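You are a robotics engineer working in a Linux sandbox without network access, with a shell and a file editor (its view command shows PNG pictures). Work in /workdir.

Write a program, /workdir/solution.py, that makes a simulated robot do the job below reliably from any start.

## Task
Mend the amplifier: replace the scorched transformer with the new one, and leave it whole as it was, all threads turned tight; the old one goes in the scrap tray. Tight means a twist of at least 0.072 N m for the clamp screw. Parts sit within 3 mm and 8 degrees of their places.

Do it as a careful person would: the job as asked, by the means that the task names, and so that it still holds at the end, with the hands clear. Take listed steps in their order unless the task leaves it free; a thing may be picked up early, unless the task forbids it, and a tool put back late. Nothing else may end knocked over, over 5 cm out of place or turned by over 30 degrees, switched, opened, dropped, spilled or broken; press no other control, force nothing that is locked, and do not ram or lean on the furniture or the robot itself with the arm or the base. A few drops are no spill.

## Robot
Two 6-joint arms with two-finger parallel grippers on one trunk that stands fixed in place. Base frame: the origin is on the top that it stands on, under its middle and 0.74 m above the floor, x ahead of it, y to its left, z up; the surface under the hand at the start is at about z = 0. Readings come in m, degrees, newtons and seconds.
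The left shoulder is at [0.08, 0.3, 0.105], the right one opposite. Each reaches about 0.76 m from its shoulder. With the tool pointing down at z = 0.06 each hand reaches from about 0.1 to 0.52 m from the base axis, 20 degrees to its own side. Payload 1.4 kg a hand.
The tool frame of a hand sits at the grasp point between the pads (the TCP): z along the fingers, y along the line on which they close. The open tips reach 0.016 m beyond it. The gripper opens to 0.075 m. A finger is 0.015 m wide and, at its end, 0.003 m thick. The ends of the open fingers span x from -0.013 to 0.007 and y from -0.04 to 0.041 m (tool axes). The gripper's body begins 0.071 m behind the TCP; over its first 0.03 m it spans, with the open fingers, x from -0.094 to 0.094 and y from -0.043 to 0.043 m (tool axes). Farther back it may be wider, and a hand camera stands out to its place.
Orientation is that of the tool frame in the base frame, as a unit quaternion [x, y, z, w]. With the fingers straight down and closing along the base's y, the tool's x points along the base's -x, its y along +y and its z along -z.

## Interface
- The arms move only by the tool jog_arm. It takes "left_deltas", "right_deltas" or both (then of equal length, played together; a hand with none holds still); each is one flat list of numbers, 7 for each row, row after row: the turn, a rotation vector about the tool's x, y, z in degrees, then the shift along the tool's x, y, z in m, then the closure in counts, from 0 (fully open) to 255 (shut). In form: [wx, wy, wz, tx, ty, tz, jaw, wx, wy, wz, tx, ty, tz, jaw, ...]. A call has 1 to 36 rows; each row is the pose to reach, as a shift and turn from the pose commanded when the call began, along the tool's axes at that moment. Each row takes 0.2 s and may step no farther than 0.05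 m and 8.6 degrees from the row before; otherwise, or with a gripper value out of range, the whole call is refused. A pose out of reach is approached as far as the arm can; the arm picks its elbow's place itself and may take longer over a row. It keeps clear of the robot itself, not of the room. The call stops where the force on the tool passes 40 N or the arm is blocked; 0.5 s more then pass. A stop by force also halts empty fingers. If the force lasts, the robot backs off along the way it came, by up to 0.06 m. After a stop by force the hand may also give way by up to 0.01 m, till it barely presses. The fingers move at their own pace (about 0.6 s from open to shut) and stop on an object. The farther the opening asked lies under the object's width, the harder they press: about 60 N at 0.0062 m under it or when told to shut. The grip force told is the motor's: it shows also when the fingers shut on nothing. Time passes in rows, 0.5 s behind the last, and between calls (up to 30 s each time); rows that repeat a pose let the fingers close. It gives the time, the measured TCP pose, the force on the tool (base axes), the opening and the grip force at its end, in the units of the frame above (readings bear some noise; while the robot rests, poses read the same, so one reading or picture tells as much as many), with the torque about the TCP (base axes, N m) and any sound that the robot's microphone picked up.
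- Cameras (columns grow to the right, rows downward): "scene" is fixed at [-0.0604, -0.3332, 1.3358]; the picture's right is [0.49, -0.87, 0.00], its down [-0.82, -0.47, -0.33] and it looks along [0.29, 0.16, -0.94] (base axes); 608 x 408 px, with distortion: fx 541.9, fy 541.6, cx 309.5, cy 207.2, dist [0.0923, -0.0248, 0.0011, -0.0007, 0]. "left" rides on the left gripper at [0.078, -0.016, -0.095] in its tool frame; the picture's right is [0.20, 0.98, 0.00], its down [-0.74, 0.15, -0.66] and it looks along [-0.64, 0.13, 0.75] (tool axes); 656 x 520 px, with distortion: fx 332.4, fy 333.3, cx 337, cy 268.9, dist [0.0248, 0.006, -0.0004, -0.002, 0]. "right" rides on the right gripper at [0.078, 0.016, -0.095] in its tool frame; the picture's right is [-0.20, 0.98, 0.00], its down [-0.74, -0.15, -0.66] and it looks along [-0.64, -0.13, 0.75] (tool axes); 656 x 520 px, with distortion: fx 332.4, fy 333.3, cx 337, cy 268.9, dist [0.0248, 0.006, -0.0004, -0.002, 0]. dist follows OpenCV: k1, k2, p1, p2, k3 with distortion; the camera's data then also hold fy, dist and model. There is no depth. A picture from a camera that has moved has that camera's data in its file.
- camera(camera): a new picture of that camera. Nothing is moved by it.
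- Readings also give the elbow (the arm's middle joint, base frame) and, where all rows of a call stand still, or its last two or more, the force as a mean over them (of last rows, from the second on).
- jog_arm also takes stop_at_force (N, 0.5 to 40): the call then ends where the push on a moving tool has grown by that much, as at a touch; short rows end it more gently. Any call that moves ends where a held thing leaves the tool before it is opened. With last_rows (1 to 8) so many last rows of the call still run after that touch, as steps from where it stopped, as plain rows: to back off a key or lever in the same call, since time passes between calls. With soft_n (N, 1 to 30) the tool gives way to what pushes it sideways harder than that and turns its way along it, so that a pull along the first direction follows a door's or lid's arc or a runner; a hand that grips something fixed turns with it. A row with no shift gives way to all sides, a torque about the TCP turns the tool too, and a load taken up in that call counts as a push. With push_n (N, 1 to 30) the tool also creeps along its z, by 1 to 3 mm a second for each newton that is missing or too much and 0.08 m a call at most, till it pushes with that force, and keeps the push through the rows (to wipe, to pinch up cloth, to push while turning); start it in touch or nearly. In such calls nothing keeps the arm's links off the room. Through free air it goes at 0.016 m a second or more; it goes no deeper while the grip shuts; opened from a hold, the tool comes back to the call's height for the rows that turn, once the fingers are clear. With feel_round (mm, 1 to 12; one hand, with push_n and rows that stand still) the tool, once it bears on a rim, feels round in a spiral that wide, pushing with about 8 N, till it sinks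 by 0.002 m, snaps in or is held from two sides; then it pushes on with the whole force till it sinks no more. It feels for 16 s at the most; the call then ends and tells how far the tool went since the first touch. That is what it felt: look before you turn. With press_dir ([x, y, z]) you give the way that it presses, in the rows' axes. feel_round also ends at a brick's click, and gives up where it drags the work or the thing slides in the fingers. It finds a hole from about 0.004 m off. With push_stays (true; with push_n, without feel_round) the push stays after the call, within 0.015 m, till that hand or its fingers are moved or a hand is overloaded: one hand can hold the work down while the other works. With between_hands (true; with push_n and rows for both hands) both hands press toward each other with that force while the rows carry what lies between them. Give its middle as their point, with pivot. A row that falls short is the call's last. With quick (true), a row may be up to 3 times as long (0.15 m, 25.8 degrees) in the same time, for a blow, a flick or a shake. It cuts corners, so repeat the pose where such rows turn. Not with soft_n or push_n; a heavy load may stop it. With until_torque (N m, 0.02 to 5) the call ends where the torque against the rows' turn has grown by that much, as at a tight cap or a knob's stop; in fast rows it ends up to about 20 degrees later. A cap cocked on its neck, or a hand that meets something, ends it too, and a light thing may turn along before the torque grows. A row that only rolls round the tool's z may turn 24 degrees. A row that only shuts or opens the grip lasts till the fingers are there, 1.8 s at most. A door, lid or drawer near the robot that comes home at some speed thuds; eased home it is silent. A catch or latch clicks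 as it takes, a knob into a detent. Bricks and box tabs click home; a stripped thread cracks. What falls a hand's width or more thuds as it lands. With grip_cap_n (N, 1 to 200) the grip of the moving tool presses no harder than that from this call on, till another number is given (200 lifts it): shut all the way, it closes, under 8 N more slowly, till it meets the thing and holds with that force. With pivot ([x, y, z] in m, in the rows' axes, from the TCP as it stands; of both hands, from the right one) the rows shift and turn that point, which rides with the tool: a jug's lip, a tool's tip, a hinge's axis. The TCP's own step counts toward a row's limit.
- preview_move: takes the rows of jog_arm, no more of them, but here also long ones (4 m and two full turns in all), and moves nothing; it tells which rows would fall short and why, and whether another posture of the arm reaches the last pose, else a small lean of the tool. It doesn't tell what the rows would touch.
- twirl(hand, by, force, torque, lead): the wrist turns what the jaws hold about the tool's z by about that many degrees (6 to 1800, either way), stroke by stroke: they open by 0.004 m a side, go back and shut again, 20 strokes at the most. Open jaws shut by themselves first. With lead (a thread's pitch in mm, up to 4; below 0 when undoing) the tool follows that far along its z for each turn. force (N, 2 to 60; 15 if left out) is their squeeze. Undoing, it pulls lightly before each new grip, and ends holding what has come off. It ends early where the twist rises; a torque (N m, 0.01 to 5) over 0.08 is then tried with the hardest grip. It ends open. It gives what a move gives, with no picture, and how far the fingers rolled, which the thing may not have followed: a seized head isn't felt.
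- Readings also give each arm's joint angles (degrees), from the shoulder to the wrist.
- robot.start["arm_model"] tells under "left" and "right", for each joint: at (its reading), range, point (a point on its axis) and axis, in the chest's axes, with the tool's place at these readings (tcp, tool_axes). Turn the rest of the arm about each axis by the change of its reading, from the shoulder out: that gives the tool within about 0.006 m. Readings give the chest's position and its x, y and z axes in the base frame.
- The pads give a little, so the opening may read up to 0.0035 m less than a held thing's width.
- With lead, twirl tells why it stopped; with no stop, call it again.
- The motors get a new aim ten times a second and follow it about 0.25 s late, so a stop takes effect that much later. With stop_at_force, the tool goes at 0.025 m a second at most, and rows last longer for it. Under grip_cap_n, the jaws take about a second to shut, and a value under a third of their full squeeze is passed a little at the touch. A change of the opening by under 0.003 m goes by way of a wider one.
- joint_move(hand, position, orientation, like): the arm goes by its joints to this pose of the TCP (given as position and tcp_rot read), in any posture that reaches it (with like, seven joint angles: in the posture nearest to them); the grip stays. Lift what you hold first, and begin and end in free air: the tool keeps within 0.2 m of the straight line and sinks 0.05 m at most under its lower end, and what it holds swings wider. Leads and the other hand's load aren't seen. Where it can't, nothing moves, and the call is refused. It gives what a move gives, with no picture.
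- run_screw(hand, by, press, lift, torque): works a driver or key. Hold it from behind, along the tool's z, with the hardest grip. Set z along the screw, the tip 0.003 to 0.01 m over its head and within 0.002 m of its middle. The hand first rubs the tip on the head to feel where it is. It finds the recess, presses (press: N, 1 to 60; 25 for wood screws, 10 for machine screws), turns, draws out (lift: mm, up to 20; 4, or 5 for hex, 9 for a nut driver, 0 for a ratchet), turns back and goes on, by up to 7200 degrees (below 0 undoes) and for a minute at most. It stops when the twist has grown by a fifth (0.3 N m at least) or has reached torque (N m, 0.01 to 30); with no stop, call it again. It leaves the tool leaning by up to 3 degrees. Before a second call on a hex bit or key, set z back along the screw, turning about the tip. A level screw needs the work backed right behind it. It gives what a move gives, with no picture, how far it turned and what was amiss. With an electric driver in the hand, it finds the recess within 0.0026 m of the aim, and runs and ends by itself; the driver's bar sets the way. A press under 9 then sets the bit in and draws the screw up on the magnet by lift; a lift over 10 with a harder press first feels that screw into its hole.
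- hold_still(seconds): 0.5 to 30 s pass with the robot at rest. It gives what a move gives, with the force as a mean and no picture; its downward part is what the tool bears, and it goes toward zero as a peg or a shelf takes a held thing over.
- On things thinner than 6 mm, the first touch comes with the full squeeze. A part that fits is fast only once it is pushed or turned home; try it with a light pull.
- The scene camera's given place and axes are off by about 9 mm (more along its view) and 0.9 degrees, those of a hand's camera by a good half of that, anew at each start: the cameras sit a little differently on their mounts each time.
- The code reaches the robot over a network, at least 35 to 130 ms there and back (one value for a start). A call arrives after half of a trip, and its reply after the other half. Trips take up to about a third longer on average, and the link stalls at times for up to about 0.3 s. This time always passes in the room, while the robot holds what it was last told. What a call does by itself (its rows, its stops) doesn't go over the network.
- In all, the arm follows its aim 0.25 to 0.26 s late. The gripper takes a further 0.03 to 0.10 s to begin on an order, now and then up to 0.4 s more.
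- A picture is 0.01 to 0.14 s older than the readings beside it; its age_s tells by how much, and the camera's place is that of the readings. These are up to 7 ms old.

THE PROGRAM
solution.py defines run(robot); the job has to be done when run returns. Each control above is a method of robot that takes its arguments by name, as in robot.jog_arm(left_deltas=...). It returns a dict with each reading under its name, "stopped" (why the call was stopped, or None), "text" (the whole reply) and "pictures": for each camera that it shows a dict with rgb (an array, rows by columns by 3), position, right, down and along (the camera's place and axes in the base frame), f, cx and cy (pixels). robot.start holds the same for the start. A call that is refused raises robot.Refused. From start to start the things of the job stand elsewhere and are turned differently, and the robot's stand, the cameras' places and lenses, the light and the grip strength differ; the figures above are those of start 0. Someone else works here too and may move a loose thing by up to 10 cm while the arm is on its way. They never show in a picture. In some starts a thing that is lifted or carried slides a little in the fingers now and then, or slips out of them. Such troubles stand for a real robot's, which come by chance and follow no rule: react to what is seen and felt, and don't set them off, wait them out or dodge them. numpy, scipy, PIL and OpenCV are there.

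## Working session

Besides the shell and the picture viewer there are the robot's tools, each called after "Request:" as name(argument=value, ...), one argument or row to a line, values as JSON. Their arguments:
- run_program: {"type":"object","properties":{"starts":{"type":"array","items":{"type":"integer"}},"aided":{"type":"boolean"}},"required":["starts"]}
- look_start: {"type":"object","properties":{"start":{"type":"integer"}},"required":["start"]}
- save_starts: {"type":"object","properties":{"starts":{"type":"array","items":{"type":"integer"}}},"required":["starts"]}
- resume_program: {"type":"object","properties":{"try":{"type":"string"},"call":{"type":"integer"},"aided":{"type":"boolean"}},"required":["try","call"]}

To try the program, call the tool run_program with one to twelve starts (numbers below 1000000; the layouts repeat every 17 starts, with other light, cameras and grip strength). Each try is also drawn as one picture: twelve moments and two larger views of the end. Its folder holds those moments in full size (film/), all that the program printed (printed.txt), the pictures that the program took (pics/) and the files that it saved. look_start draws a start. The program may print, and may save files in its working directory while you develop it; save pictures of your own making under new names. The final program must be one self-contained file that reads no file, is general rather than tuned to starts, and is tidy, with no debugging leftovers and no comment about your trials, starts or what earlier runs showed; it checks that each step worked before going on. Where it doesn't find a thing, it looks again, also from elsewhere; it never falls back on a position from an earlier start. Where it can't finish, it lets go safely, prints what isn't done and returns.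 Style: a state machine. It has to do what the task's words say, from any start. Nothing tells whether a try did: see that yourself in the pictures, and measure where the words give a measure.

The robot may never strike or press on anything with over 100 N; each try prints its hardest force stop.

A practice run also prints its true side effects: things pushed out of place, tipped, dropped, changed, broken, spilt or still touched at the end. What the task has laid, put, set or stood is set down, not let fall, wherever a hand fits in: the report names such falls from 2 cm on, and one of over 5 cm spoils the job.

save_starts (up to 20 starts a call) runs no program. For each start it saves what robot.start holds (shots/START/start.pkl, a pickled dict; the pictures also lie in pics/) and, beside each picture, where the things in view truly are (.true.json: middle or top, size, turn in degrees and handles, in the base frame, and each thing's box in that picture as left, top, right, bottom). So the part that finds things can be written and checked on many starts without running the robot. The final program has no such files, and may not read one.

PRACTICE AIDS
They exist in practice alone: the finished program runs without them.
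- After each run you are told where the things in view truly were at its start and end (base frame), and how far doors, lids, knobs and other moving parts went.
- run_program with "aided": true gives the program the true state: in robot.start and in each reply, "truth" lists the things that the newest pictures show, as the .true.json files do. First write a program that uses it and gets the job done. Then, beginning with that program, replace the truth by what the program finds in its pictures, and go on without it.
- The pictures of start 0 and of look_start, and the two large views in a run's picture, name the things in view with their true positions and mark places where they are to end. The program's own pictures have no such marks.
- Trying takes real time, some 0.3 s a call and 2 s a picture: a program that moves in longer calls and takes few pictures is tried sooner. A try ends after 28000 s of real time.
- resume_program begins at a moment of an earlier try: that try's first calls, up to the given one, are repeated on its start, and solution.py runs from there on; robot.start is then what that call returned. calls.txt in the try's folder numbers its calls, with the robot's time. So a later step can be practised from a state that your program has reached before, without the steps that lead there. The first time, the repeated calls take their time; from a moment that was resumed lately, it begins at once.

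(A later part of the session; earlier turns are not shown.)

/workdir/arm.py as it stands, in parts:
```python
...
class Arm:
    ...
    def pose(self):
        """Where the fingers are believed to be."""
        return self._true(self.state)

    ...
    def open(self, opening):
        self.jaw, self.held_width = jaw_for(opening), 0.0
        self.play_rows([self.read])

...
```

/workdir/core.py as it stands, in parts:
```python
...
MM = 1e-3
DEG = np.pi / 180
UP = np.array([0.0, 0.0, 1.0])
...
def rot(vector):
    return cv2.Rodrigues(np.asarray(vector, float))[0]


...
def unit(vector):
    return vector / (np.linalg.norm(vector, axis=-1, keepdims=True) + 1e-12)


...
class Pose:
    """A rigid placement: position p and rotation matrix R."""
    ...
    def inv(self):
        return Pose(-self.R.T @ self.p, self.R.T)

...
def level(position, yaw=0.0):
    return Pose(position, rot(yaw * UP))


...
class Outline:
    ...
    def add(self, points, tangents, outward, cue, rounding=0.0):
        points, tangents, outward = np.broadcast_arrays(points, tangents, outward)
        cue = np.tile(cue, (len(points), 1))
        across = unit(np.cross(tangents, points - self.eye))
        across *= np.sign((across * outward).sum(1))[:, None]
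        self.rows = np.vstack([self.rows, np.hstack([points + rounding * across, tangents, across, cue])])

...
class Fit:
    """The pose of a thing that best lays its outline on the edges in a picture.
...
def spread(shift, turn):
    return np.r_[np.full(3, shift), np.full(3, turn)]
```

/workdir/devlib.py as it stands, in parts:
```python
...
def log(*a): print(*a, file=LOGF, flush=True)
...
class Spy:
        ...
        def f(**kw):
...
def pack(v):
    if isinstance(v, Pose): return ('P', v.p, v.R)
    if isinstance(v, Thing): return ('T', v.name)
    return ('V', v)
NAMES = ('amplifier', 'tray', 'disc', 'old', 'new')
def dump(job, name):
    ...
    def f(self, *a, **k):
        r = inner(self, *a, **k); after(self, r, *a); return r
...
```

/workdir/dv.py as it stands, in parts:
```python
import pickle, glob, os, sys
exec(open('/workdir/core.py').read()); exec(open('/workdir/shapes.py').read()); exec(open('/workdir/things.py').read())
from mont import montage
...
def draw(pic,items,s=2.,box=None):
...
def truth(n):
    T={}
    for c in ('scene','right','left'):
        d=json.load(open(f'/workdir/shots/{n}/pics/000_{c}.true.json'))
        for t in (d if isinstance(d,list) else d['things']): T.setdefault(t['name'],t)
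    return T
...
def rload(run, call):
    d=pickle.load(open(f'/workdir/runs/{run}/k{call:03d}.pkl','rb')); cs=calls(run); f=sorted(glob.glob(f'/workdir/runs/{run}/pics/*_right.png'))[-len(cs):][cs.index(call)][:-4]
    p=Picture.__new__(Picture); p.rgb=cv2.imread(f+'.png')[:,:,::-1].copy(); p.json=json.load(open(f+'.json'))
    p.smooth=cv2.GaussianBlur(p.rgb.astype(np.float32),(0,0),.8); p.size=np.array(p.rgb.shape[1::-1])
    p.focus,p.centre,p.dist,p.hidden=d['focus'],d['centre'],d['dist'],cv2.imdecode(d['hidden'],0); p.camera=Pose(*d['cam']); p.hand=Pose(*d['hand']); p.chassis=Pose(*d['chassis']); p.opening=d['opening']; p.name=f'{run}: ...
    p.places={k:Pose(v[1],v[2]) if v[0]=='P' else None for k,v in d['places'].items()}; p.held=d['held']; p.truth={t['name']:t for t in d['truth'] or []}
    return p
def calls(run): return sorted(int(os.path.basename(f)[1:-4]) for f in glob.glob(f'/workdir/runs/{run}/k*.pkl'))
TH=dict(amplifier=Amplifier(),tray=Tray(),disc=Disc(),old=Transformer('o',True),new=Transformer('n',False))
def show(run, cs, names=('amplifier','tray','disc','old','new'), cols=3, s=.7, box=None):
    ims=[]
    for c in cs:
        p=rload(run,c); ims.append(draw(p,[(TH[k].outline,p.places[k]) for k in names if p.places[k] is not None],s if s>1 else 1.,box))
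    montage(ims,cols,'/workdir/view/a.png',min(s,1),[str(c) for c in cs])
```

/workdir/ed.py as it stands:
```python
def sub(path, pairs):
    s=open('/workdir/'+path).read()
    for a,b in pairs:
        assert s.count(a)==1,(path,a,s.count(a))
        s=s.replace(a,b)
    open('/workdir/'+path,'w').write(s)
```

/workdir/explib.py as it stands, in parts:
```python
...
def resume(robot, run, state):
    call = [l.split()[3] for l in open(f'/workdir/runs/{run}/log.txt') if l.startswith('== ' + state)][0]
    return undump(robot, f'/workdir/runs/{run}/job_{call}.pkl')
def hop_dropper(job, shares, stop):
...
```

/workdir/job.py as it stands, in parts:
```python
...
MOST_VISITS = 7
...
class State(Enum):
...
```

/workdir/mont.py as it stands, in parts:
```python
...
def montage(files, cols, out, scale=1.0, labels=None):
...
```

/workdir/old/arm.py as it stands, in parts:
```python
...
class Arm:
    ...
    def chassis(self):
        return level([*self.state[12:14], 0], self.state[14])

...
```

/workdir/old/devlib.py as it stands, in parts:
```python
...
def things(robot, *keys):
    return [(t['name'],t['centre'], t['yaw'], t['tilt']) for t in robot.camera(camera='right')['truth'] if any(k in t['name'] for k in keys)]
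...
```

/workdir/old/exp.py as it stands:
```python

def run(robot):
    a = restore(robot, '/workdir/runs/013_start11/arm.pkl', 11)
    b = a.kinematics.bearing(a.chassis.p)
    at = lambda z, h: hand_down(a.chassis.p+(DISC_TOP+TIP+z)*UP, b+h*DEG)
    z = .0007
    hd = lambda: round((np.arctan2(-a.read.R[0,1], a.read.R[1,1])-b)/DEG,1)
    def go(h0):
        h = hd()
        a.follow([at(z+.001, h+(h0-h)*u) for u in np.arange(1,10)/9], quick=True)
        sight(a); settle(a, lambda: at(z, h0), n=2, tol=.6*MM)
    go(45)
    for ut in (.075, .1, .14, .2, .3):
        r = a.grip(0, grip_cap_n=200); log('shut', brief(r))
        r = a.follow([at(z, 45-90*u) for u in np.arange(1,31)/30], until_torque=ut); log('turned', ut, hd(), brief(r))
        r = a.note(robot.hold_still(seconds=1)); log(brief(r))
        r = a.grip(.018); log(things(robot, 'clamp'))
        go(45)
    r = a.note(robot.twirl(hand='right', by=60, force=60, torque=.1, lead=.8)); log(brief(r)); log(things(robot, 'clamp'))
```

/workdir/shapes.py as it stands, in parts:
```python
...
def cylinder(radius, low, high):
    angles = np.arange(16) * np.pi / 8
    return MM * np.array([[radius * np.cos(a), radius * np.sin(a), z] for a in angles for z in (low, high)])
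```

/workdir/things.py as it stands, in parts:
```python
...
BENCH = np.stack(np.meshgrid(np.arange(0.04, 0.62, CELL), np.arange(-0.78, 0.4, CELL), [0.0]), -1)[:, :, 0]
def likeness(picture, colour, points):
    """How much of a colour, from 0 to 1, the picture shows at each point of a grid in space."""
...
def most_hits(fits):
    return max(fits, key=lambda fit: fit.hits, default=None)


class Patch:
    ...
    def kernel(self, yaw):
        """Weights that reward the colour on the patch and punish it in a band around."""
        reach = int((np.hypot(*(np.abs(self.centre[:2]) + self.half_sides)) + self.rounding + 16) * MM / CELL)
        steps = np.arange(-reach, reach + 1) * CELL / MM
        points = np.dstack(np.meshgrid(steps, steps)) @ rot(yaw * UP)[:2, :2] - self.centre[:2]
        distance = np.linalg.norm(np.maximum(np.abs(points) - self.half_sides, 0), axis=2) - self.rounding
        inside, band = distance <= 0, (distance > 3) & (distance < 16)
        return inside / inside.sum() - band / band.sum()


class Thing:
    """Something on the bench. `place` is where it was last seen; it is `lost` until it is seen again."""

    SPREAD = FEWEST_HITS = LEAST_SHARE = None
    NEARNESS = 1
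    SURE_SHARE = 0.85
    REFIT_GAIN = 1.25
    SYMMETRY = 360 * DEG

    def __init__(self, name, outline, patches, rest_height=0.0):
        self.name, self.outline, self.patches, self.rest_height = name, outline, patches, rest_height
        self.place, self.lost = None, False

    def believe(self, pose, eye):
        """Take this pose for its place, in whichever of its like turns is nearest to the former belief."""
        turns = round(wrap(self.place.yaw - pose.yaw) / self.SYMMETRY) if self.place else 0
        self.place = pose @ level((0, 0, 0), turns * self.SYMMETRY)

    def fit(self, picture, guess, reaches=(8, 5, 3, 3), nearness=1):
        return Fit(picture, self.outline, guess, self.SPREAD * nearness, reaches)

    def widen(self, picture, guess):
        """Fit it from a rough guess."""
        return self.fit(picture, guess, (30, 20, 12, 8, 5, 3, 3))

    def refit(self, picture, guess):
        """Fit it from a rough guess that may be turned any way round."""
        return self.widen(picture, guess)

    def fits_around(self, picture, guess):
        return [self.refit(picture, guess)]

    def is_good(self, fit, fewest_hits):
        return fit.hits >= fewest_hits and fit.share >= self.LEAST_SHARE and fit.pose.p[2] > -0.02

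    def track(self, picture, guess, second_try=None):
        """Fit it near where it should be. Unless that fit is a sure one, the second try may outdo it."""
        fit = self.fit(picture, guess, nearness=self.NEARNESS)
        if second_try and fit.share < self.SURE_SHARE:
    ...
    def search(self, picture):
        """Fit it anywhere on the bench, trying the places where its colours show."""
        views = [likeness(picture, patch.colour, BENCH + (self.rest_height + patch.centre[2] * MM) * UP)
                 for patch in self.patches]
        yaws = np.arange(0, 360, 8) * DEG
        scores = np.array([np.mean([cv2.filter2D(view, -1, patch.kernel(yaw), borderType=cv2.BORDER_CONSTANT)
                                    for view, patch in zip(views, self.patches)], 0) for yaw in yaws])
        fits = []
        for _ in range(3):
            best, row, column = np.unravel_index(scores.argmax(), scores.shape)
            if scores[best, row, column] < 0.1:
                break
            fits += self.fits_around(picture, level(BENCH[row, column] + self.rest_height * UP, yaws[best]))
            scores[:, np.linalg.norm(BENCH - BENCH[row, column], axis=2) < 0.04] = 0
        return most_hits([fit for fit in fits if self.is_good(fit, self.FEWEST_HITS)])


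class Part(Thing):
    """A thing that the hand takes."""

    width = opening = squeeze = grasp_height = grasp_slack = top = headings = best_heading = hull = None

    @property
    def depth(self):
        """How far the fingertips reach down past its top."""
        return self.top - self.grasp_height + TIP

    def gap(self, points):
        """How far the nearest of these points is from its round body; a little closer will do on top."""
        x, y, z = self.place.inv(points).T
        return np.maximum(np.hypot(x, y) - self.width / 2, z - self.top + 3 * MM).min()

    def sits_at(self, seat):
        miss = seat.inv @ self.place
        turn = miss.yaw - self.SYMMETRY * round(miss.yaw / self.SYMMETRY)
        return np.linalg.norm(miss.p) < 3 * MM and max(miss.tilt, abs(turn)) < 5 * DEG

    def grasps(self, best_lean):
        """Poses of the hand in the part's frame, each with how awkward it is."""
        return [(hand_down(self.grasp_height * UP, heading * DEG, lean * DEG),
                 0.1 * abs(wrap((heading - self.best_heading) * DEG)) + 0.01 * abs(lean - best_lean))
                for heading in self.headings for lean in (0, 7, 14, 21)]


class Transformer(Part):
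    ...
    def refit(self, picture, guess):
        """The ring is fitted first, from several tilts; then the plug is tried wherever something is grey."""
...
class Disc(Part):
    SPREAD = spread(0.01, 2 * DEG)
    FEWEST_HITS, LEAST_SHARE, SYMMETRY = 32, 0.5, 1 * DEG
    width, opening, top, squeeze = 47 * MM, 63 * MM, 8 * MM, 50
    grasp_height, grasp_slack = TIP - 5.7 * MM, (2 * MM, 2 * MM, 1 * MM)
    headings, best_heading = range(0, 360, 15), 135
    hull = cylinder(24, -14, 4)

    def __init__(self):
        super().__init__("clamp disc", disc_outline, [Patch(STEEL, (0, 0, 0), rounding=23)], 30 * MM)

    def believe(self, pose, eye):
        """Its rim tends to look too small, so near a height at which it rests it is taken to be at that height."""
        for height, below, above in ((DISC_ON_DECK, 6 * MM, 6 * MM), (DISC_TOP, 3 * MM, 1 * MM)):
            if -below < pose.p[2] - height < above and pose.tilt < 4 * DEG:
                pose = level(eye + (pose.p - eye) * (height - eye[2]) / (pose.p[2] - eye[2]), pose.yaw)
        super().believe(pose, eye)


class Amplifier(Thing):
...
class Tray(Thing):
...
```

```bash
cd /workdir && grep -n "DROP" runs/035_start42/log.txt runs/034*/log.txt | cut -c1-200; tail -30 runs/035_start42/log.txt | cut -c1-200 | grep -E "^ L|TROUBLE" | head; ls runs | tail -18 | tr '\n' ' '
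```

```text
runs/035_start42/log.txt:6:DROP 0.8 ('disc', array([-50.6, -33. ,  29. ]), 0) ('screw', array([-50.9, -34. ,  34. ]), 1)
runs/035_start42/log.txt:31:DROP 0.7 ('disc', array([-42.8, -31.1,  29. ]), 0) ('screw', array([-44. , -31.8,  34. ]), 0)
runs/035_start42/log.txt:54:DROP 0.3 ('disc', array([-19.1, -13.9,  59. ]), 0) ('screw', array([-18.9, -13. ,  64. ]), 0)
runs/035_start42/log.txt:76:DROP 0.6 ('disc', array([-45.8, -27.1,  29. ]), 0) ('screw', array([-45.8, -27.1,  34. ]), 0)
runs/035_start42/log.txt:122:DROP 0.5 ('disc', array([-38.5, -27.1,  38. ]), 39) ('screw', array([-38.8, -28.1,  36. ]), 39)
runs/034_start42/log.txt:6:DROP 0.1 ('disc', array([-6.6, -2.9, 59. ]), 0) ('screw', array([-6.9, -3.9, 58. ]), 0)
runs/034_start42/log.txt:30:DROP 0.2 ('disc', array([-12.1,  -7.6,  59. ]), 0) ('screw', array([-12.4,  -8.6,  64. ]), 0)
runs/034_start42/log.txt:54:DROP 0.8 ('disc', array([-50.2, -35.2,  29. ]), 0) ('screw', array([-49.9, -34.2,  34. ]), 1)
 L250 tip [-148.1   44.5  133. ] amp - | cla 37/64 [-4.2  0.6  2.1  1.5 -2.6 -0. ]
!! TROUBLE there is no way to take the clamp disc ['lift_disc:945', 'take:1181']
 L252 tip [ 20.6 175.6 132.3] amp - | cla - | SEARCH cla -
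 L254 tip [ 80.3 -16.9 132.4] amp 317/352 [ 0.3 -0.1 -0.5 -0.1  0.   0.1] | cla - | SEARCH cla - TRUE [ 229. -131.   38.] 39 -88.0
 L256 tip [-147.3   45.4  132.2] amp - | cla 36/64 [-3.8 -0.3  1.7  1.3 -2.5  0. ]
!! TROUBLE there is no way to take the clamp disc ['lift_disc:945', 'take:1181']
 L258 tip [ 18.7 173.9 133.5] amp - | cla 32/64 [-11.1   9.4  -2.2   1.1  -1.1  -0. ]
!! TROUBLE there is no way to take the clamp disc ['lift_disc:945', 'take:1181']
 L260 tip [ 12.1 172.9 132.9] amp - | cla - | SEARCH cla -
 L262 tip [ 79.3 -16.2 133.2] amp 318/350 [ 0.2  0.1 -0.3 -0.1  0.1 -0. ] | cla - | SEARCH cla - TRUE [ 229. -131.   38.] 39 -88.0
031_start42 031_start43 032_start42 033_start42 034_start42 035_start42 036_start25 036_start26 036_start34 036_start38 036_start42 036_start44 036_start45 036_start46 036_start47 036_start48 036_start49 036_start50 
```

```bash
cd /workdir && sed -n 123,140p runs/035_start42/log.txt | grep -E "^ L" | cut -c1-170; python -c "
from dv import *
cs=[c for c in calls('035_start42') if c>205 and 'clamp disc' in rload('035_start42',c).truth]; print(cs)
show('035_start42',cs[1:5],(),cols=2,s=1.)"
```

```text
 L216 tip [ -8.9 -65.8 133.4] amp 337/373 [ 1.8  0.8  0.6  0.4 -0.  -0.1] | cla - | SEARCH cla - TRUE [ 229. -131.   38.] 39 -88.0
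 L218 tip [ 83.3 -15.4 133.7] amp 316/351 [-0.3  0.2 -1.  -0.2  0.1  0.2] | cla - | SEARCH cla - TRUE [ 229. -131.   38.] 39 -88.0
 L220 tip [-148.3   44.6  133.6] amp - | cla - | SEARCH cla 39/64 [591.8 -66.5  31.5   3.1  -0. ]
 L222 tip [ 18.1 173.1 133. ] amp - | cla - | SEARCH cla -
 L224 tip [ 79.8 -14.5 132.3] amp 308/346 [ 0.9 -0.  -0.3 -0.1  0.   0. ] | cla - | SEARCH cla - TRUE [ 229. -131.   38.] 39 -88.0
 L226 tip [-146.3   45.   133.3] amp - | cla 33/64 [-2.5 -0.7  2.9  1.1 -2.3 -0. ]
[207, 209, 216, 218, 224, 230, 236, 242, 248, 254, 262]
```

View /workdir/view/a.png

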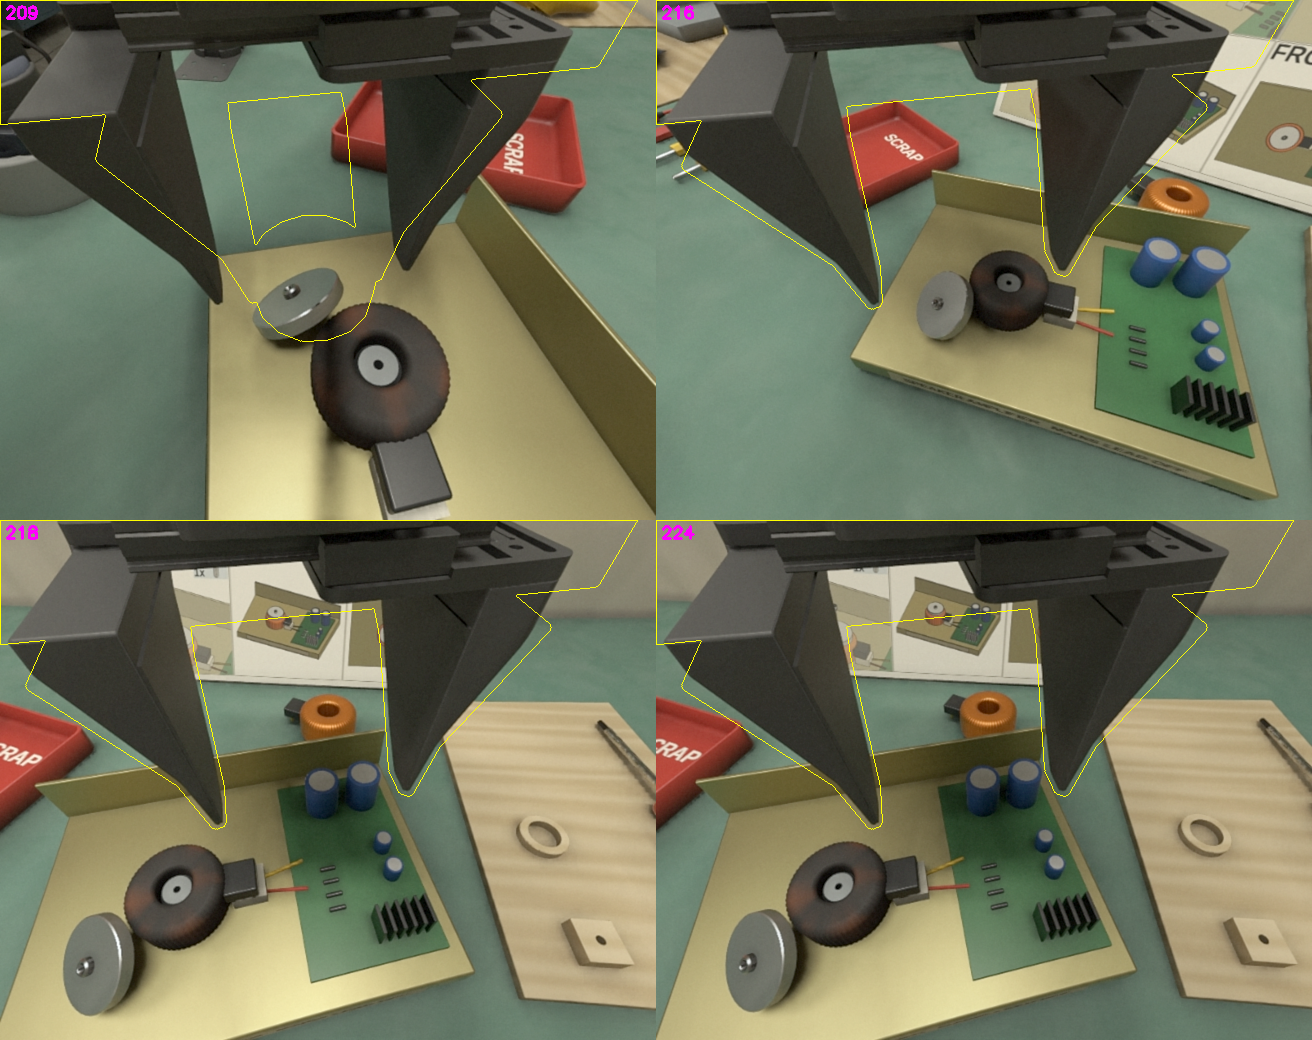

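```bash
cd /workdir && python - <<'E'
from ed import sub
sub('things.py',[('''    def believe(self, pose, eye):
        """Its rim tends''','''    def refit(self, picture, guess):
        """After a fall it may lean on something, so steep tilts are tried where it fits badly lying level."""
        flat = self.widen(picture, level(guess.p, guess.yaw))
        if self.REFIT_GAIN * flat.hits > flat.shown:
            return flat
        tilts = [rot(rot(turn * DEG * UP) @ [0, 35 * DEG, 0]) for turn in range(0, 360, 45)]
        fits = [Fit(picture, self.outline, Pose(start.p, tilt), spread(0.01, 10 * DEG), (30, 20, 12, 8, 5, 3, 3))
                for tilt in tilts for start in (guess, flat.pose)]
        leaning = most_hits([flat] + [fit for fit in fits if fit.pose.tilt < 50 * DEG and fit.share > 0.75])
        return leaning if leaning.hits > self.REFIT_GAIN * flat.hits else flat

    def believe(self, pose, eye):
        """Its rim tends'''),
('''        fits = []
        for _ in range(3):''','''        scores *= unit(picture.camera.p - BENCH)[..., 2] > np.sin(22 * DEG)
        fits = []
        for _ in range(3):'''),
('''"""Fit it anywhere on the bench, trying the places where its colours show."""''','''"""Fit it anywhere on the bench that is seen steeply enough, trying the places where its colours show."""''')])
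E
cat > t12.py <<'E'
from dv import *
import time
run='035_start42'; T=TH['disc']
for c in [c for c in calls(run) if c>212][:9]:
    p=rload(run,c); t0=time.time(); f=T.search(p); t=p.truth.get('clamp disc')
    print(c,f and (f.hits,int(f.shown),p.chassis.inv(f.pose.p)*1e3,(p.chassis.inv@f.pose).R[:,2],round(f.pose.tilt/DEG)),t and t['tilt'],round(time.time()-t0,1))
E
python t12.py
```

```text
216 (64, 64, array([-42.99, -29.9 ,  42.24]), array([-0.51, -0.36,  0.79]), 38) 39 0.8
218 (62, 64, array([-42.22, -30.32,  44.01]), array([-0.51, -0.36,  0.78]), 38) 39 0.8
220 (58, 64, array([ -7.02, 354.87,  26.25]), array([-0.07, -0.28,  0.96]), 17) None 0.8
222 None None 0.8
224 (63, 64, array([-42.26, -30.24,  43.93]), array([-0.51, -0.36,  0.78]), 38) 39 0.8
226 (59, 64, array([ -7.33, 353.92,  28.42]), array([-0.09, -0.25,  0.96]), 16) None 0.8
228 None None 0.8
230 (62, 64, array([-42.38, -30.12,  43.71]), array([-0.51, -0.36,  0.78]), 38) 39 0.8
232 (58, 64, array([ -7.28, 353.47,  28.41]), array([-0.12, -0.24,  0.96]), 15) None 0.8
```

```bash
cd /workdir && python - <<'E'
from ed import sub
sub('things.py',[('''        return inside / inside.sum() - band / band.sum()
''','''        return inside / inside.sum() - band / band.sum()

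    def shows(self, picture, pose):
        """Whether its colour is there, with the thing at this pose."""
        oval = 0.7 * cylinder(1, 0, 0) * [*np.add(self.half_sides, self.rounding), 0]
        return likeness(picture, self.colour, pose(self.centre * MM + oval)[None]).mean() > 0.15
'''),
('''        scores *= unit(picture.camera.p - BENCH)[..., 2] > np.sin(22 * DEG)
''','''        scores *= unit(picture.camera.p - BENCH)[..., 2] > np.sin(22 * DEG)
        if self.place:
            scores *= np.linalg.norm((BENCH - self.place.p)[..., :2], axis=2) < self.RANGE
'''),
('''        return most_hits([fit for fit in fits if self.is_good(fit, self.FEWEST_HITS)])''',
'''        return most_hits([fit for fit in fits
                          if self.is_good(fit, self.FEWEST_HITS) and self.patches[0].shows(picture, fit.pose)])'''),
('''    NEARNESS = 1
''','''    RANGE = NEARNESS = 1
'''),
('''    FEWEST_HITS, LEAST_SHARE, SYMMETRY = 32, 0.5, 1 * DEG
''','''    FEWEST_HITS, LEAST_SHARE, SYMMETRY, RANGE = 32, 0.5, 1 * DEG, 0.14
''')])
E
cat > t13.py <<'E'
import sys,re,time
from dv import *
from multiprocessing import Pool
cv2.setNumThreads(1)
if len(sys.argv)>1:
    exec(open(sys.argv[1]).read()); TH=dict(amplifier=Amplifier(),tray=Tray(),disc=Disc(),old=Transformer('o',True),new=Transformer('n',False))
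def one(a):
    run,c=a; p=rload(run,c); out={}
    later=rload(run,calls(run)[25]).places
    for k,T in TH.items():
        g=p.places[k] if c>30 else later[k]; T.place=g if k=='disc' else None
        f=T.search(p); out[k]='-' if not f else 'T' if np.linalg.norm(f.pose.p-g.p)<.035 else f'F{f.hits}/{f.shown}'
    return run,c,out
if __name__=='__main__':
    jobs=[]
    for d in sorted(glob.glob('runs/03[16]_*')):
        L=[(int(m[1]),float(m[2].split()[2])) for l in open(d+'/log.txt') for m in [re.match(r' L(\d+) tip \[([^]]*)\]',l)] if m and 'HELD' not in l]
        jobs+=[(os.path.basename(d),c) for c,z in L if z>125 or c%40==0]
    with Pool(2) as P: res=P.map(one,jobs,4)
    print(len(res))
    for k in TH: print(k,sum(r[2][k]=='T' for r in res),[f"{r[0][1:3]}:{r[0][9:]}:{r[1]} {r[2][k]}" for r in res if r[2][k][0]=='F'][:12])
E
(time python t13.py) 2>&1 | head -8; python t13.py bak/v036/things.py
```

```text
178
amplifier 42 []
tray 69 ['31:34:280 F61/61', '36:34:320 F61/61', '36:38:80 F51/60', '36:44:240 F82/87', '36:48:320 F79/87']
disc 92 ['31:30:5 F50/64', '31:40:5 F38/47', '36:26:3 F32/32', '36:47:5 F50/64']
old 46 ['31:30:162 F54/78', '31:34:280 F78/91', '31:36:160 F76/111', '31:40:7 F50/79', '31:40:280 F66/101', '36:26:240 F63/97', '36:38:240 F69/99', '36:42:280 F71/100']
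new 79 []

real	4m13.030s
178
amplifier 50 []
tray 70 ['31:34:280 F61/61', '36:34:320 F61/61', '36:38:80 F51/60', '36:44:240 F82/87', '36:48:320 F79/87']
disc 90 ['31:25:128 F36/64', '31:30:5 F36/64', '31:30:137 F35/64', '31:40:5 F51/61', '31:42:5 F36/64', '31:42:130 F41/64', '36:26:3 F32/64', '36:42:5 F37/64', '36:42:189 F39/64', '36:44:140 F34/64', '36:46:132 F32/41']
old 39 ['31:30:320 F75/92', '31:32:7 F69/99', '31:32:320 F71/93', '31:34:7 F67/106', '31:34:280 F67/100', '31:36:157 F78/125', '31:36:160 F78/111', '31:37:157 F51/82', '31:40:161 F69/84', '31:40:280 F62/96', '31:41:80 F78/114', '31:41:132 F59/84']
new 70 []
```

```bash
cd /workdir && python -c "
from dv import *
ims=[];lab=[]
for run,c,k in (('031_start34',280,'old'),('031_start36',160,'old'),('031_start40',7,'old'),('036_start38',240,'old'),('036_start44',240,'tray'),('036_start47',5,'disc')):
    p=rload(run,c); T=TH[k]; T.place=None if k!='disc' else rload(run,calls(run)[25]).places[k]; f=T.search(p); print(k,f.pose.p,f.hits,f.shown,round(f.pose.tilt/DEG))
    ims.append(draw(p,[(T.outline,f.pose)],1.)); lab.append(k)
montage(ims,3,'view/a.png',.7,lab)"
```

```text
old [ 0.29 -0.15  0.02] 78 91 2
old [ 0.28 -0.52  0.01] 76 111 40
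old [ 0.2  -0.56  0.03] 50 79 31
old [ 0.24 -0.06  0.02] 69 99 6
tray [ 0.31  0.13 -0.01] 82 87 7
disc [ 0.49 -0.04  0.04] 50 64 26
```

View /workdir/view/a.png

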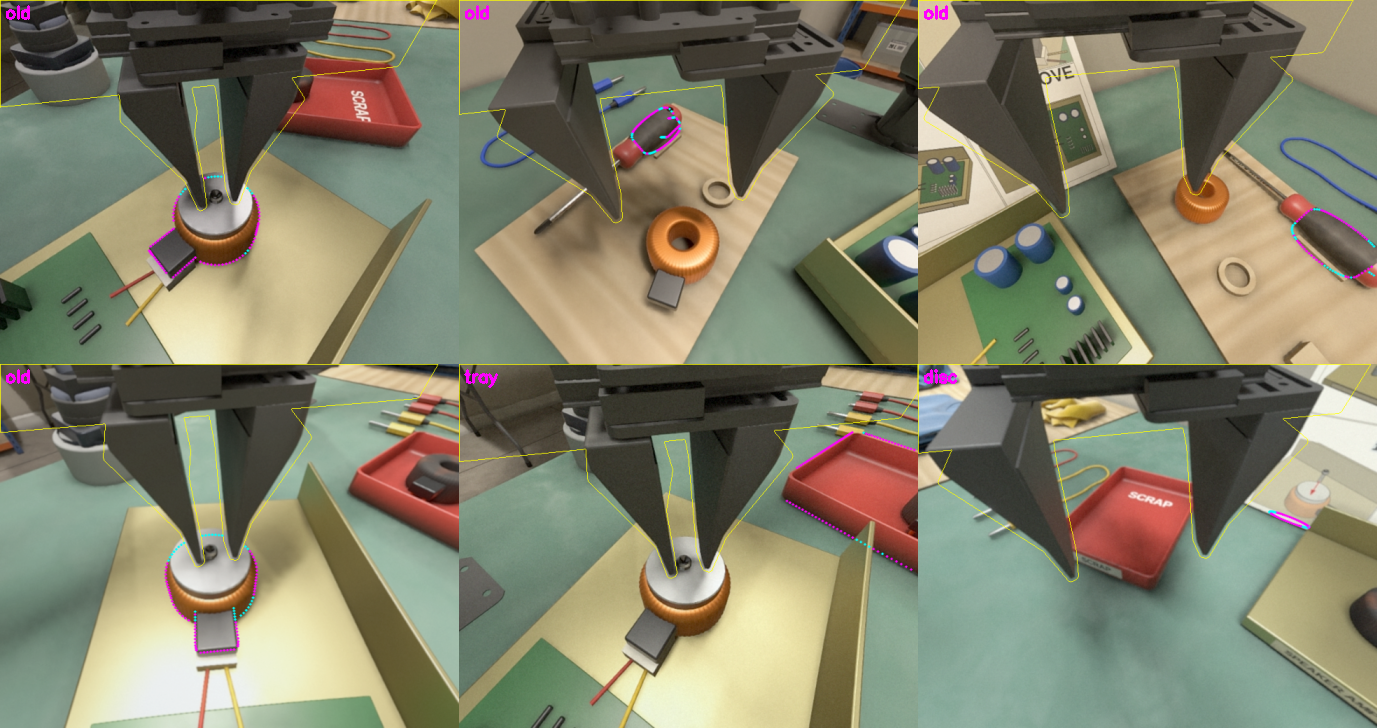

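```bash
cd /workdir && python - <<'E'
from ed import sub
sub('things.py',[('''    FEWEST_HITS, LEAST_SHARE, SYMMETRY, RANGE = 32, 0.5, 1 * DEG, 0.14
''','''    FEWEST_HITS, LEAST_SHARE, SYMMETRY = 32, 0.5, 1 * DEG
'''),
('''    """A thing that the hand takes."""

''','''    """A thing that the hand takes. It doesn't get far from where it was last seen, so look-alikes are left out."""

    RANGE = 0.15
'''),
('''        leaning = most_hits([flat] + [fit for fit in fits if fit.pose.tilt < 50 * DEG and fit.share > 0.75])
''','''        leaning = most_hits([flat] + [fit for fit in fits if fit.share > 0.75 and fit.pose.tilt < 50 * DEG
                                      and unit(fit.pose.inv(picture.camera.p))[2] > 0.45])
''')])
E
cat > t14.py <<'E'
import sys,re,time
from dv import *
from multiprocessing import Pool
cv2.setNumThreads(1)
NEW=TH['amplifier']; G={}; exec(open('core.py').read()+open('shapes.py').read()+open('bak/v036/things.py').read(),G); OLD=G['Amplifier']()
def one(a):
    run,c=a; p=rload(run,c); a=NEW.search(p); b=OLD.search(p)
    if b and not a: return run[1:3]+run[9:],c,b.hits,int(b.shown),round(float(unit(p.camera.p-b.pose.p)[2]),2),NEW.patches[0].shows(p,b.pose)
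if __name__=='__main__':
    jobs=[]
    for d in sorted(glob.glob('runs/03[16]_*')):
        L=[(int(m[1]),float(m[2].split()[2])) for l in open(d+'/log.txt') for m in [re.match(r' L(\d+) tip \[([^]]*)\]',l)] if m and 'HELD' not in l]
        jobs+=[(os.path.basename(d),c) for c,z in L if z>125]
    with Pool(2) as P: print(len(jobs),[r for r in P.map(one,jobs,4) if r])
E
python t14.py
```

```text
124 [('3130', 162, 253, 336, 0.67, np.False_), ('3132', 169, 153, 174, 0.7, np.False_), ('3137', 157, 123, 138, 0.67, np.False_), ('3140', 7, 198, 218, 0.83, np.False_), ('3647', 3, 186, 282, 0.71, np.False_), ('3647', 163, 253, 336, 0.66, np.False_), ('3649', 167, 169, 190, 0.69, np.False_), ('3649', 172, 160, 181, 0.69, np.False_)]
```

```bash
cd /workdir && python - <<'E'
from ed import sub
sub('things.py',[('''
    def shows(self, picture, pose):
        """Whether its colour is there, with the thing at this pose."""
        oval = 0.7 * cylinder(1, 0, 0) * [*np.add(self.half_sides, self.rounding), 0]
        return likeness(picture, self.colour, pose(self.centre * MM + oval)[None]).mean() > 0.15
''',''),
('''        return most_hits([fit for fit in fits
                          if self.is_good(fit, self.FEWEST_HITS) and self.patches[0].shows(picture, fit.pose)])''',
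'''        return most_hits([fit for fit in fits if self.is_good(fit, self.FEWEST_HITS)])''')])
E
python t12.py | cut -c1-120 | head -4
cat explib.py > exp.py; cat >> exp.py <<'E'
def run(robot):
    job = resume(robot, '036_start44', 'PARK_DISC')
    hop_dropper(job, [.5, .45, .52], 'LIFT_OLD')
    job.run(State.PARK_DISC)
E
sh mk; grep "^==" runs/036_start44/log.txt | cut -c1-26 | tr '\n' ' '
```

```text
216 (64, 64, array([-42.99, -29.9 ,  42.24]), array([-0.51, -0.36,  0.79]), 38) 39 0.8
218 (62, 64, array([-42.22, -30.32,  44.01]), array([-0.51, -0.36,  0.78]), 38) 39 0.8
220 (58, 64, array([ -7.02, 354.87,  26.25]), array([-0.07, -0.28,  0.96]), 17) None 0.9
222 None None 0.9
== SURVEY call 0 21:06:30 == LOOSEN call 24 21:07:28 == LIFT_DISC call 115 21:1 == PARK_DISC call 127 21:1 == LIFT_OLD call 137 21:12 == SCRAP_OLD call 150 21:1 == LIFT_NEW call 160 21:13 == SEAT_NEW call 175 21:13 == RETAKE_DISC call 192 21 == SEAT_DISC call 203 21:1 == TIGHTEN call 214 21:15: 
```

Request:
resume_program(
  try="036_start44",
  call=127,
  aided=true,
)

```text
start 44: the program crashed; ended at 596 s after 189 calls; force stops 0; side effects: none; picture: runs/037_start44/film.png
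truly, at the start (base frame, m): amplifier chassis middle [0.23, -0.16, 0.031], turned -84.0 degrees; new transformer middle [0.47, -0.356, 0.024], turned 45.0 degrees; clamp disc middle [0.219, -0.126, 0.053], turned -84.0 degrees; scorched transformer middle [0.22, -0.136, 0.037], turned -84.0 degrees; scrap top [0.34, 0.096, 0.004], turned -104.0 degrees; yellow test lead middle [0.37, 0.27, 0.003]; red test lead middle [0.369, 0.38, 0.003]; yellow plug middle [0.246, 0.297, 0.007], turned -90.0 degrees; spares board middle [0.358, -0.434, 0.011], turned -96.0 degrees; red plug middle [0.256, 0.353, 0.007], turned -90.0 degrees; yellow plug middle [0.246, 0.243, 0.007], turned -90.0 degrees; red plug middle [0.256, 0.407, 0.007], turned -90.0 degrees; cross screwdriver middle [0.351, -0.496, 0.024], turned -6.0 degrees; scrap tray middle [0.34, 0.096, 0.015], turned -104.0 degrees; leaflet middle [0.639, -0.164, 0.133], turned -91.0 degrees; yellow polishing cloth middle [0.569, 0.56, 0.017], its own corners [[0.551, 0.566, 0.001], [0.525, 0.49, 0.001], [0.629, 0.551, 0.001], [0.66, 0.613, 0.001]], 22% lying open
truly, at the end (base frame, m): amplifier chassis middle [0.23, -0.16, 0.031], turned -84.0 degrees; new transformer middle [0.47, -0.356, 0.024], turned 45.0 degrees; clamp disc middle [0.194, -0.097, 0.044], turned -113.0 degrees; clamp screw middle [0.193, -0.095, 0.044], turned 49.0 degrees; scorched transformer middle [0.22, -0.136, 0.037], turned -84.0 degrees; scrap top [0.34, 0.096, 0.004], turned -104.0 degrees; red test lead middle [0.369, 0.38, 0.003]; red plug middle [0.256, 0.407, 0.007], turned -90.0 degrees; red plug middle [0.256, 0.353, 0.007], turned -90.0 degrees; scrap tray middle [0.34, 0.096, 0.015], turned -104.0 degrees; yellow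 plug middle [0.246, 0.297, 0.007], turned -90.0 degrees; yellow test lead middle [0.37, 0.27, 0.003]; yellow plug middle [0.246, 0.243, 0.007], turned -90.0 degrees; yellow polishing cloth middle [0.569, 0.56, 0.017], its own corners [[0.551, 0.566, 0.001], [0.525, 0.49, 0.001], [0.629, 0.551, 0.001], [0.66, 0.613, 0.001]], 22% lying open; folded blue t-shirt middle [0.239, 0.738, 0.029], turned -89.0 degrees; folded blue t-shirt middle [0.246, 0.741, 0.009], turned -91.0 degrees
While trying to lay the clamp disc aside: dropped.
While trying to lay the clamp disc aside: dropped.
While trying to lift the clamp disc off: the clamp disc is not to be seen.
While trying to lift the clamp disc off: the clamp disc is not to be seen.
While trying to lift the clamp disc off: the clamp disc is not to be seen.
While trying to lift the clamp disc off: the clamp disc is not to be seen.
Traceback (most recent call last):
  File "solution.py", line 1451, in run
    job.run(State.PARK_DISC)
    ~~~~~~~^^^^^^^^^^^^^^^^^
  File "solution.py", line 920, in run
    state = getattr(self, state.name.lower())()
  File "solution.py", line 1384, in f
    log('==', st.name, 'call', self.robot.calls, time.strftime('%H:%M:%S')); dump(self, f'job_{self.robot.calls}.pkl')
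                                                                             ~~~~^^^^^^^^^^^^^^^^^^^^^^^^^^^^^^^^^^^^^
  File "solution.py", line 1367, in dump
    pickle.dump(d, open(name, 'wb'))
    ~~~~~~~~~~~^^^^^^^^^^^^^^^^^^^^^
_pickle.PicklingError: Can't pickle <class '<run_path>.Pose'>: import of module '<run_path>' failed
```

```bash
cd /workdir && python - <<'E'
from ed import sub
sub('devlib.py',[("    return ('V', v)\n","    return ('V', [] if isinstance(v, list) else v)\n")])
E
grep -E "^ L|TROUBLE|DROP|grasp" runs/037_start44/log.txt | sed -E "s/  +/ /g; s/\[ /[/g; s/amp [0-9]+\/[0-9]+ \[[^]]*\] \|//" | cut -c1-190
```

```text
DROP 0.5 ('disc', array([-44.4, -29.9, 29. ]), 0) ('screw', array([-44.4, -29.9, 34. ]), 2)
!! TROUBLE dropped ['park_disc:979', 'set_down:1224', 'travel:1445']
 L135 tip [7.4 -52.6 133.2]  cla - | SEARCH cla 64/64 [180.2 -83.5 33.1 0.5 0. ] TRUE [184. -85. 29.] 0 -86.0
grasp (180, 0)
 L138 tip [-43.8 -30.7 85.2]  cla 64/64 [-0.2 1.1 -2.8 1.2 -0.1 -0. ] TRUE [184. -85. 29.] 0 -86.0
 L140 tip [-44. -30.8 54.2]  cla 59/64 [0.1 1.3 -2. 0.8 -0.5 0. ] TRUE [184. -85. 29.] 0 -86.0
 L142 tip [-44.4 -30. 29.8]  cla 51/64 [0.1 1.3 -1.9 1.2 -0.2 -0. ] TRUE [184. -85. 29.] 0 -86.0
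 L144 tip [-44.5 -30.2 28.7] cla 51/64 [1.3 0.3 0.2 0.8 -1.4 0. ] | amp 56/63 [0. 0. -0.3 0.1 -0.3 -0. ] HELD in [0.1 -0.3 10.9] at [-44.4 -29.9 35.1 1.3 0.2] TRUE [185. -85. 29.] 1 -86.0
 L146 tip [-45. -29.8 42.6] cla 49/64 [0. 0. -0.1 0.3 0.1 0. ] | amp 53/60 [-0.1 0.5 -0.6 0.2 -0.2 -0.1] HELD in [0.1 -0.3 11. ] at [-45. -29.5 49. 1.5 0.2] TRUE [186. -85. 43.] 1 -86.0
DROP 0.45 ('disc', array([-31.4, -21.2, 44. ]), 68) ('screw', array([-33.5, -22. , 44. ]), 68)
!! TROUBLE dropped ['park_disc:979', 'set_down:1224', 'travel:1445']
 L153 tip [10.2 -51.3 132.7]  cla - | SEARCH cla - TRUE [194. -97. 44.] 68 -113.0
 L155 tip [124.1 34.6 134.3]  cla - | SEARCH cla - TRUE [194. -97. 44.] 68 -113.0
 L157 tip [-111.3 54.6 132.2]  cla - | SEARCH cla - TRUE [194. -97. 44.] 68 -113.0
 L159 tip [289.5 54.8 133.5] amp - | cla - | SEARCH cla - TRUE [194. -97. 44.] 68 -113.0
 L161 tip [-2. -34.4 131.9]  cla - | SEARCH cla - TRUE [194. -97. 44.] 68 -113.0
 L163 tip [104.6 156.3 135.9] amp - | cla - | SEARCH cla - TRUE [194. -97. 44.] 68 -113.0
 L165 tip [311.1 144.2 130.2] amp - | cla - | SEARCH cla - TRUE [194. -97. 44.] 68 -113.0
 L167 tip [121.6 34. 134.5]  cla - | SEARCH cla - TRUE [194. -97. 44.] 68 -113.0
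 L169 tip [-109.7 53.2 132.1]  cla - | SEARCH cla - TRUE [194. -97. 44.] 68 -113.0
 L171 tip [288.2 51.7 134.6]  cla - | SEARCH cla - TRUE [194. -97. 44.] 68 -113.0
 L173 tip [-1. -32.3 130.1]  cla - | SEARCH cla - TRUE [194. -97. 44.] 68 -113.0
 L175 tip [103.1 156.3 133.9]  cla - | SEARCH cla - TRUE [194. -97. 44.] 68 -113.0
 L177 tip [307.2 144.5 133.7]  cla - | SEARCH cla - TRUE [194. -97. 44.] 68 -113.0
 L179 tip [123.6 37.9 133. ]  cla - | SEARCH cla - TRUE [194. -97. 44.] 68 -113.0
 L181 tip [-113.8 53.9 130.7]  cla - | SEARCH cla 52/64 [186.1 -97. 42.7 36.8 4.5] TRUE [194. -97. 44.] 68 -113.0
grasp (60, 14)
 L184 tip [-30.2 -22.4 87.4]  cla - | SEARCH cla - TRUE [194. -97. 44.] 68 -113.0
!! TROUBLE the clamp disc is not to be seen ['lift_disc:965', 'take:1204', 'see:1103']
 L186 tip [7.5 -57. 132. ]  cla - | SEARCH cla - TRUE [194. -97. 44.] 68 -113.0
 L188 tip [123.4 36.8 133.6]  cla - | SEARCH cla - TRUE [194. -97. 44.] 68 -113.0
 L190 tip [-113.1 54.8 132.3]  cla - | SEARCH cla - TRUE [194. -97. 44.] 68 -113.0
 L192 tip [289.1 53.3 135.6] amp - | cla - | SEARCH cla - TRUE [194. -97. 44.] 68 -113.0
 L194 tip [-1.9 -33.7 130.8]  cla - | SEARCH cla - TRUE [194. -97. 44.] 68 -113.0
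 L196 tip [103.5 156.6 133.1] amp - | cla - | SEARCH cla - TRUE [194. -97. 44.] 68 -113.0
 L198 tip [309. 145.9 133.8] amp - | cla - | SEARCH cla - TRUE [194. -97. 44.] 68 -113.0
 L200 tip [123.3 34.8 134.5]  cla - | SEARCH cla - TRUE [194. -97. 44.] 68 -113.0
 L202 tip [-113.1 51.7 130.7]  cla - | SEARCH cla - TRUE [194. -97. 44.] 68 -113.0
 L204 tip [289.2 53.2 135.6]  cla - | SEARCH cla - TRUE [194. -97. 44.] 68 -113.0
 L206 tip [-1.3 -33.2 131. ]  cla - | SEARCH cla - TRUE [194. -97. 44.] 68 -113.0
 L208 tip [103.6 156.2 134.1]  cla - | SEARCH cla - TRUE [194. -97. 44.] 68 -113.0
 L210 tip [306.5 143.8 133.4]  cla - | SEARCH cla - TRUE [194. -97. 44.] 68 -113.0
 L212 tip [123.7 38.7 133.2]  cla - | SEARCH cla - TRUE [194. -97. 44.] 68 -113.0
 L214 tip [-112.6 53.3 131.4]  cla 61/64 [0.3 2. 3.1 0.4 -0.6 -0.3] TRUE [194. -97. 44.] 68 -113.0
grasp (60, 14)
 L217 tip [-33.1 -22.1 85. ]  cla - | SEARCH cla - TRUE [194. -97. 44.] 68 -113.0
!! TROUBLE the clamp disc is not to be seen ['lift_disc:965', 'take:1204', 'see:1103']
 L219 tip [5. -56.7 132.9]  cla - | SEARCH cla - TRUE [194. -97. 44.] 68 -113.0
 L221 tip [123.6 37.9 133.4]  cla - | SEARCH cla - TRUE [194. -97. 44.] 68 -113.0
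 L223 tip [-113.9 52.4 133. ]  cla - | SEARCH cla - TRUE [194. -97. 44.] 68 -113.0
 L225 tip [289.3 53.8 134.5] amp - | cla - | SEARCH cla - TRUE [194. -97. 44.] 68 -113.0
 L227 tip [-2.6 -33.4 132.2]  cla - | SEARCH cla - TRUE [194. -97. 44.] 68 -113.0
 L229 tip [103.7 155.3 133.9] amp - | cla - | SEARCH cla - TRUE [194. -97. 44.] 68 -113.0
 L231 tip [308.1 144.8 132.9] amp - | cla - | SEARCH cla - TRUE [194. -97. 44.] 68 -113.0
 L233 tip [123.7 36.5 133.5]  cla - | SEARCH cla - TRUE [194. -97. 44.] 68 -113.0
 L235 tip [-111.7 52.4 132. ]  cla - | SEARCH cla - TRUE [194. -97. 44.] 68 -113.0
 L237 tip [287.6 53. 135.5]  cla - | SEARCH cla - TRUE [194. -97. 44.] 68 -113.0
 L239 tip [-0.7 -33.1 132.4]  cla - | SEARCH cla - TRUE [194. -97. 44.] 68 -113.0
 L241 tip [103.3 156.1 133.6]  cla - | SEARCH cla - TRUE [194. -97. 44.] 68 -113.0
 L243 tip [306.9 143.2 134.4]  cla - | SEARCH cla - TRUE [194. -97. 44.] 68 -113.0
 L245 tip [123.5 38.3 131.9]  cla - | SEARCH cla - TRUE [194. -97. 44.] 68 -113.0
 L247 tip [-112. 53.5 131.4]  cla 60/64 [-0. -0.5 -0.9 0.5 -0.3 -0.3] TRUE [194. -97. 44.] 68 -113.0
grasp (60, 14)
 L250 tip [-33.3 -23. 86.3]  cla - | SEARCH cla - TRUE [194. -97. 44.] 68 -113.0
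!! TROUBLE the clamp disc is not to be seen ['lift_disc:965', 'take:1204', 'see:1103']
 L252 tip [6.2 -56.3 133.1]  cla - | SEARCH cla - TRUE [194. -97. 44.] 68 -113.0
 L254 tip [123.2 36.4 134.4]  cla - | SEARCH cla - TRUE [194. -97. 44.] 68 -113.0
 L256 tip [-112.8 53.9 131.5]  cla - | SEARCH cla - TRUE [194. -97. 44.] 68 -113.0
 L258 tip [288.2 54.6 133.6] amp - | cla - | SEARCH cla - TRUE [194. -97. 44.] 68 -113.0
 L260 tip [-2.7 -33. 132.6]  cla - | SEARCH cla - TRUE [194. -97. 44.] 68 -113.0
 L262 tip [103.4 156.5 134.7] amp - | cla - | SEARCH cla - TRUE [194. -97. 44.] 68 -113.0
 L264 tip [310.6 145.2 132.3] amp - | cla - | SEARCH cla - TRUE [194. -97. 44.] 68 -113.0
 L266 tip [121.7 33.9 133.4]  cla - | SEARCH cla - TRUE [194. -97. 44.] 68 -113.0
 L268 tip [-111.7 52.8 130.8]  cla - | SEARCH cla - TRUE [194. -97. 44.] 68 -113.0
 L270 tip [289.4 53.7 135. ]  cla - | SEARCH cla - TRUE [194. -97. 44.] 68 -113.0
 L272 tip [-2.4 -32.4 129.8]  cla - | SEARCH cla - TRUE [194. -97. 44.] 68 -113.0
 L274 tip [103.4 156.5 135.1]  cla - | SEARCH cla - TRUE [194. -97. 44.] 68 -113.0
 L276 tip [306.8 142. 132.7]  cla - | SEARCH cla - TRUE [194. -97. 44.] 68 -113.0
 L278 tip [124.3 39.2 132.7]  cla - | SEARCH cla - TRUE [194. -97. 44.] 68 -113.0
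 L280 tip [-114.1 54.3 130.3]  cla 55/64 [0.2 1.3 2.2 -0.4 0.8 0.2] TRUE [194. -97. 44.] 68 -113.0
grasp (60, 14)
 L283 tip [-34.2 -22.5 87. ]  cla 49/64 [1.1 -0.5 6. 53.7 -16.5 77.9] TRUE [194. -97. 44.] 68 -113.0
 L285 tip [-33.2 -21.8 70. ]  cla - | SEARCH cla - TRUE [194. -97. 44.] 68 -113.0
!! TROUBLE the clamp disc is not to be seen ['lift_disc:965', 'take:1208', 'settle:1191', 'see:1103']
 L288 tip [4.9 -54.4 132.7]  cla - | SEARCH cla - TRUE [194. -97. 44.] 68 -113.0
 L290 tip [123.3 36.2 134.4]  cla - | SEARCH cla - TRUE [194. -97. 44.] 68 -113.0
 L292 tip [-114.5 53. 133.3]  cla - | SEARCH cla - TRUE [194. -97. 44.] 68 -113.0
 L294 tip [290.8 54.2 134.1] amp - | cla - | SEARCH cla - TRUE [194. -97. 44.] 68 -113.0
 L296 tip [-3.1 -33.1 132.6]  cla - | SEARCH cla - TRUE [194. -97. 44.] 68 -113.0
 L298 tip [103.3 155.3 133.9] amp - | cla - | SEARCH cla - TRUE [194. -97. 44.] 68 -113.0
 L300 tip [309.2 143.9 132.1] amp - | cla - | SEARCH cla - TRUE [194. -97. 44.] 68 -113.0
 L302 tip [123.5 35.4 134. ]  cla - | SEARCH cla - TRUE [194. -97. 44.] 68 -113.0
 L304 tip [-110.6 53.3 132.9]  cla - | SEARCH cla - TRUE [194. -97. 44.] 68 -113.0
 L306 tip [287.2 53.4 135. ]  cla - | SEARCH cla - TRUE [194. -97. 44.] 68 -113.0
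 L308 tip [-2.5 -32.3 131.2]  cla - | SEARCH cla - TRUE [194. -97. 44.] 68 -113.0
 L310 tip [104. 155.2 133.9]  cla - | SEARCH cla - TRUE [194. -97. 44.] 68 -113.0
 L312 tip [308. 144.5 133.5]  cla - | SEARCH cla - TRUE [194. -97. 44.] 68 -113.0
 L314 tip [124.3 37.7 132.7]  cla - | SEARCH cla - TRUE [194. -97. 44.] 68 -113.0
 L316 tip [-113.2 53.1 131.1]  cla 50/64 [0.7 2.3 -0.6 20. 7.2 75.3] TRUE [194. -97. 44.] 68 -113.0
```

```bash
cd /workdir && cat explib.py > exp.py; cat >> exp.py <<'E'
def run(robot):
    global MOST_VISITS
    job = resume(robot, '036_start44', 'PARK_DISC')
    hop_dropper(job, [.48, .475, .47], 'LIFT_OLD'); MOST_VISITS = 6
    job.run(State.PARK_DISC)
E
sh mk
```

```text
(no output)
```

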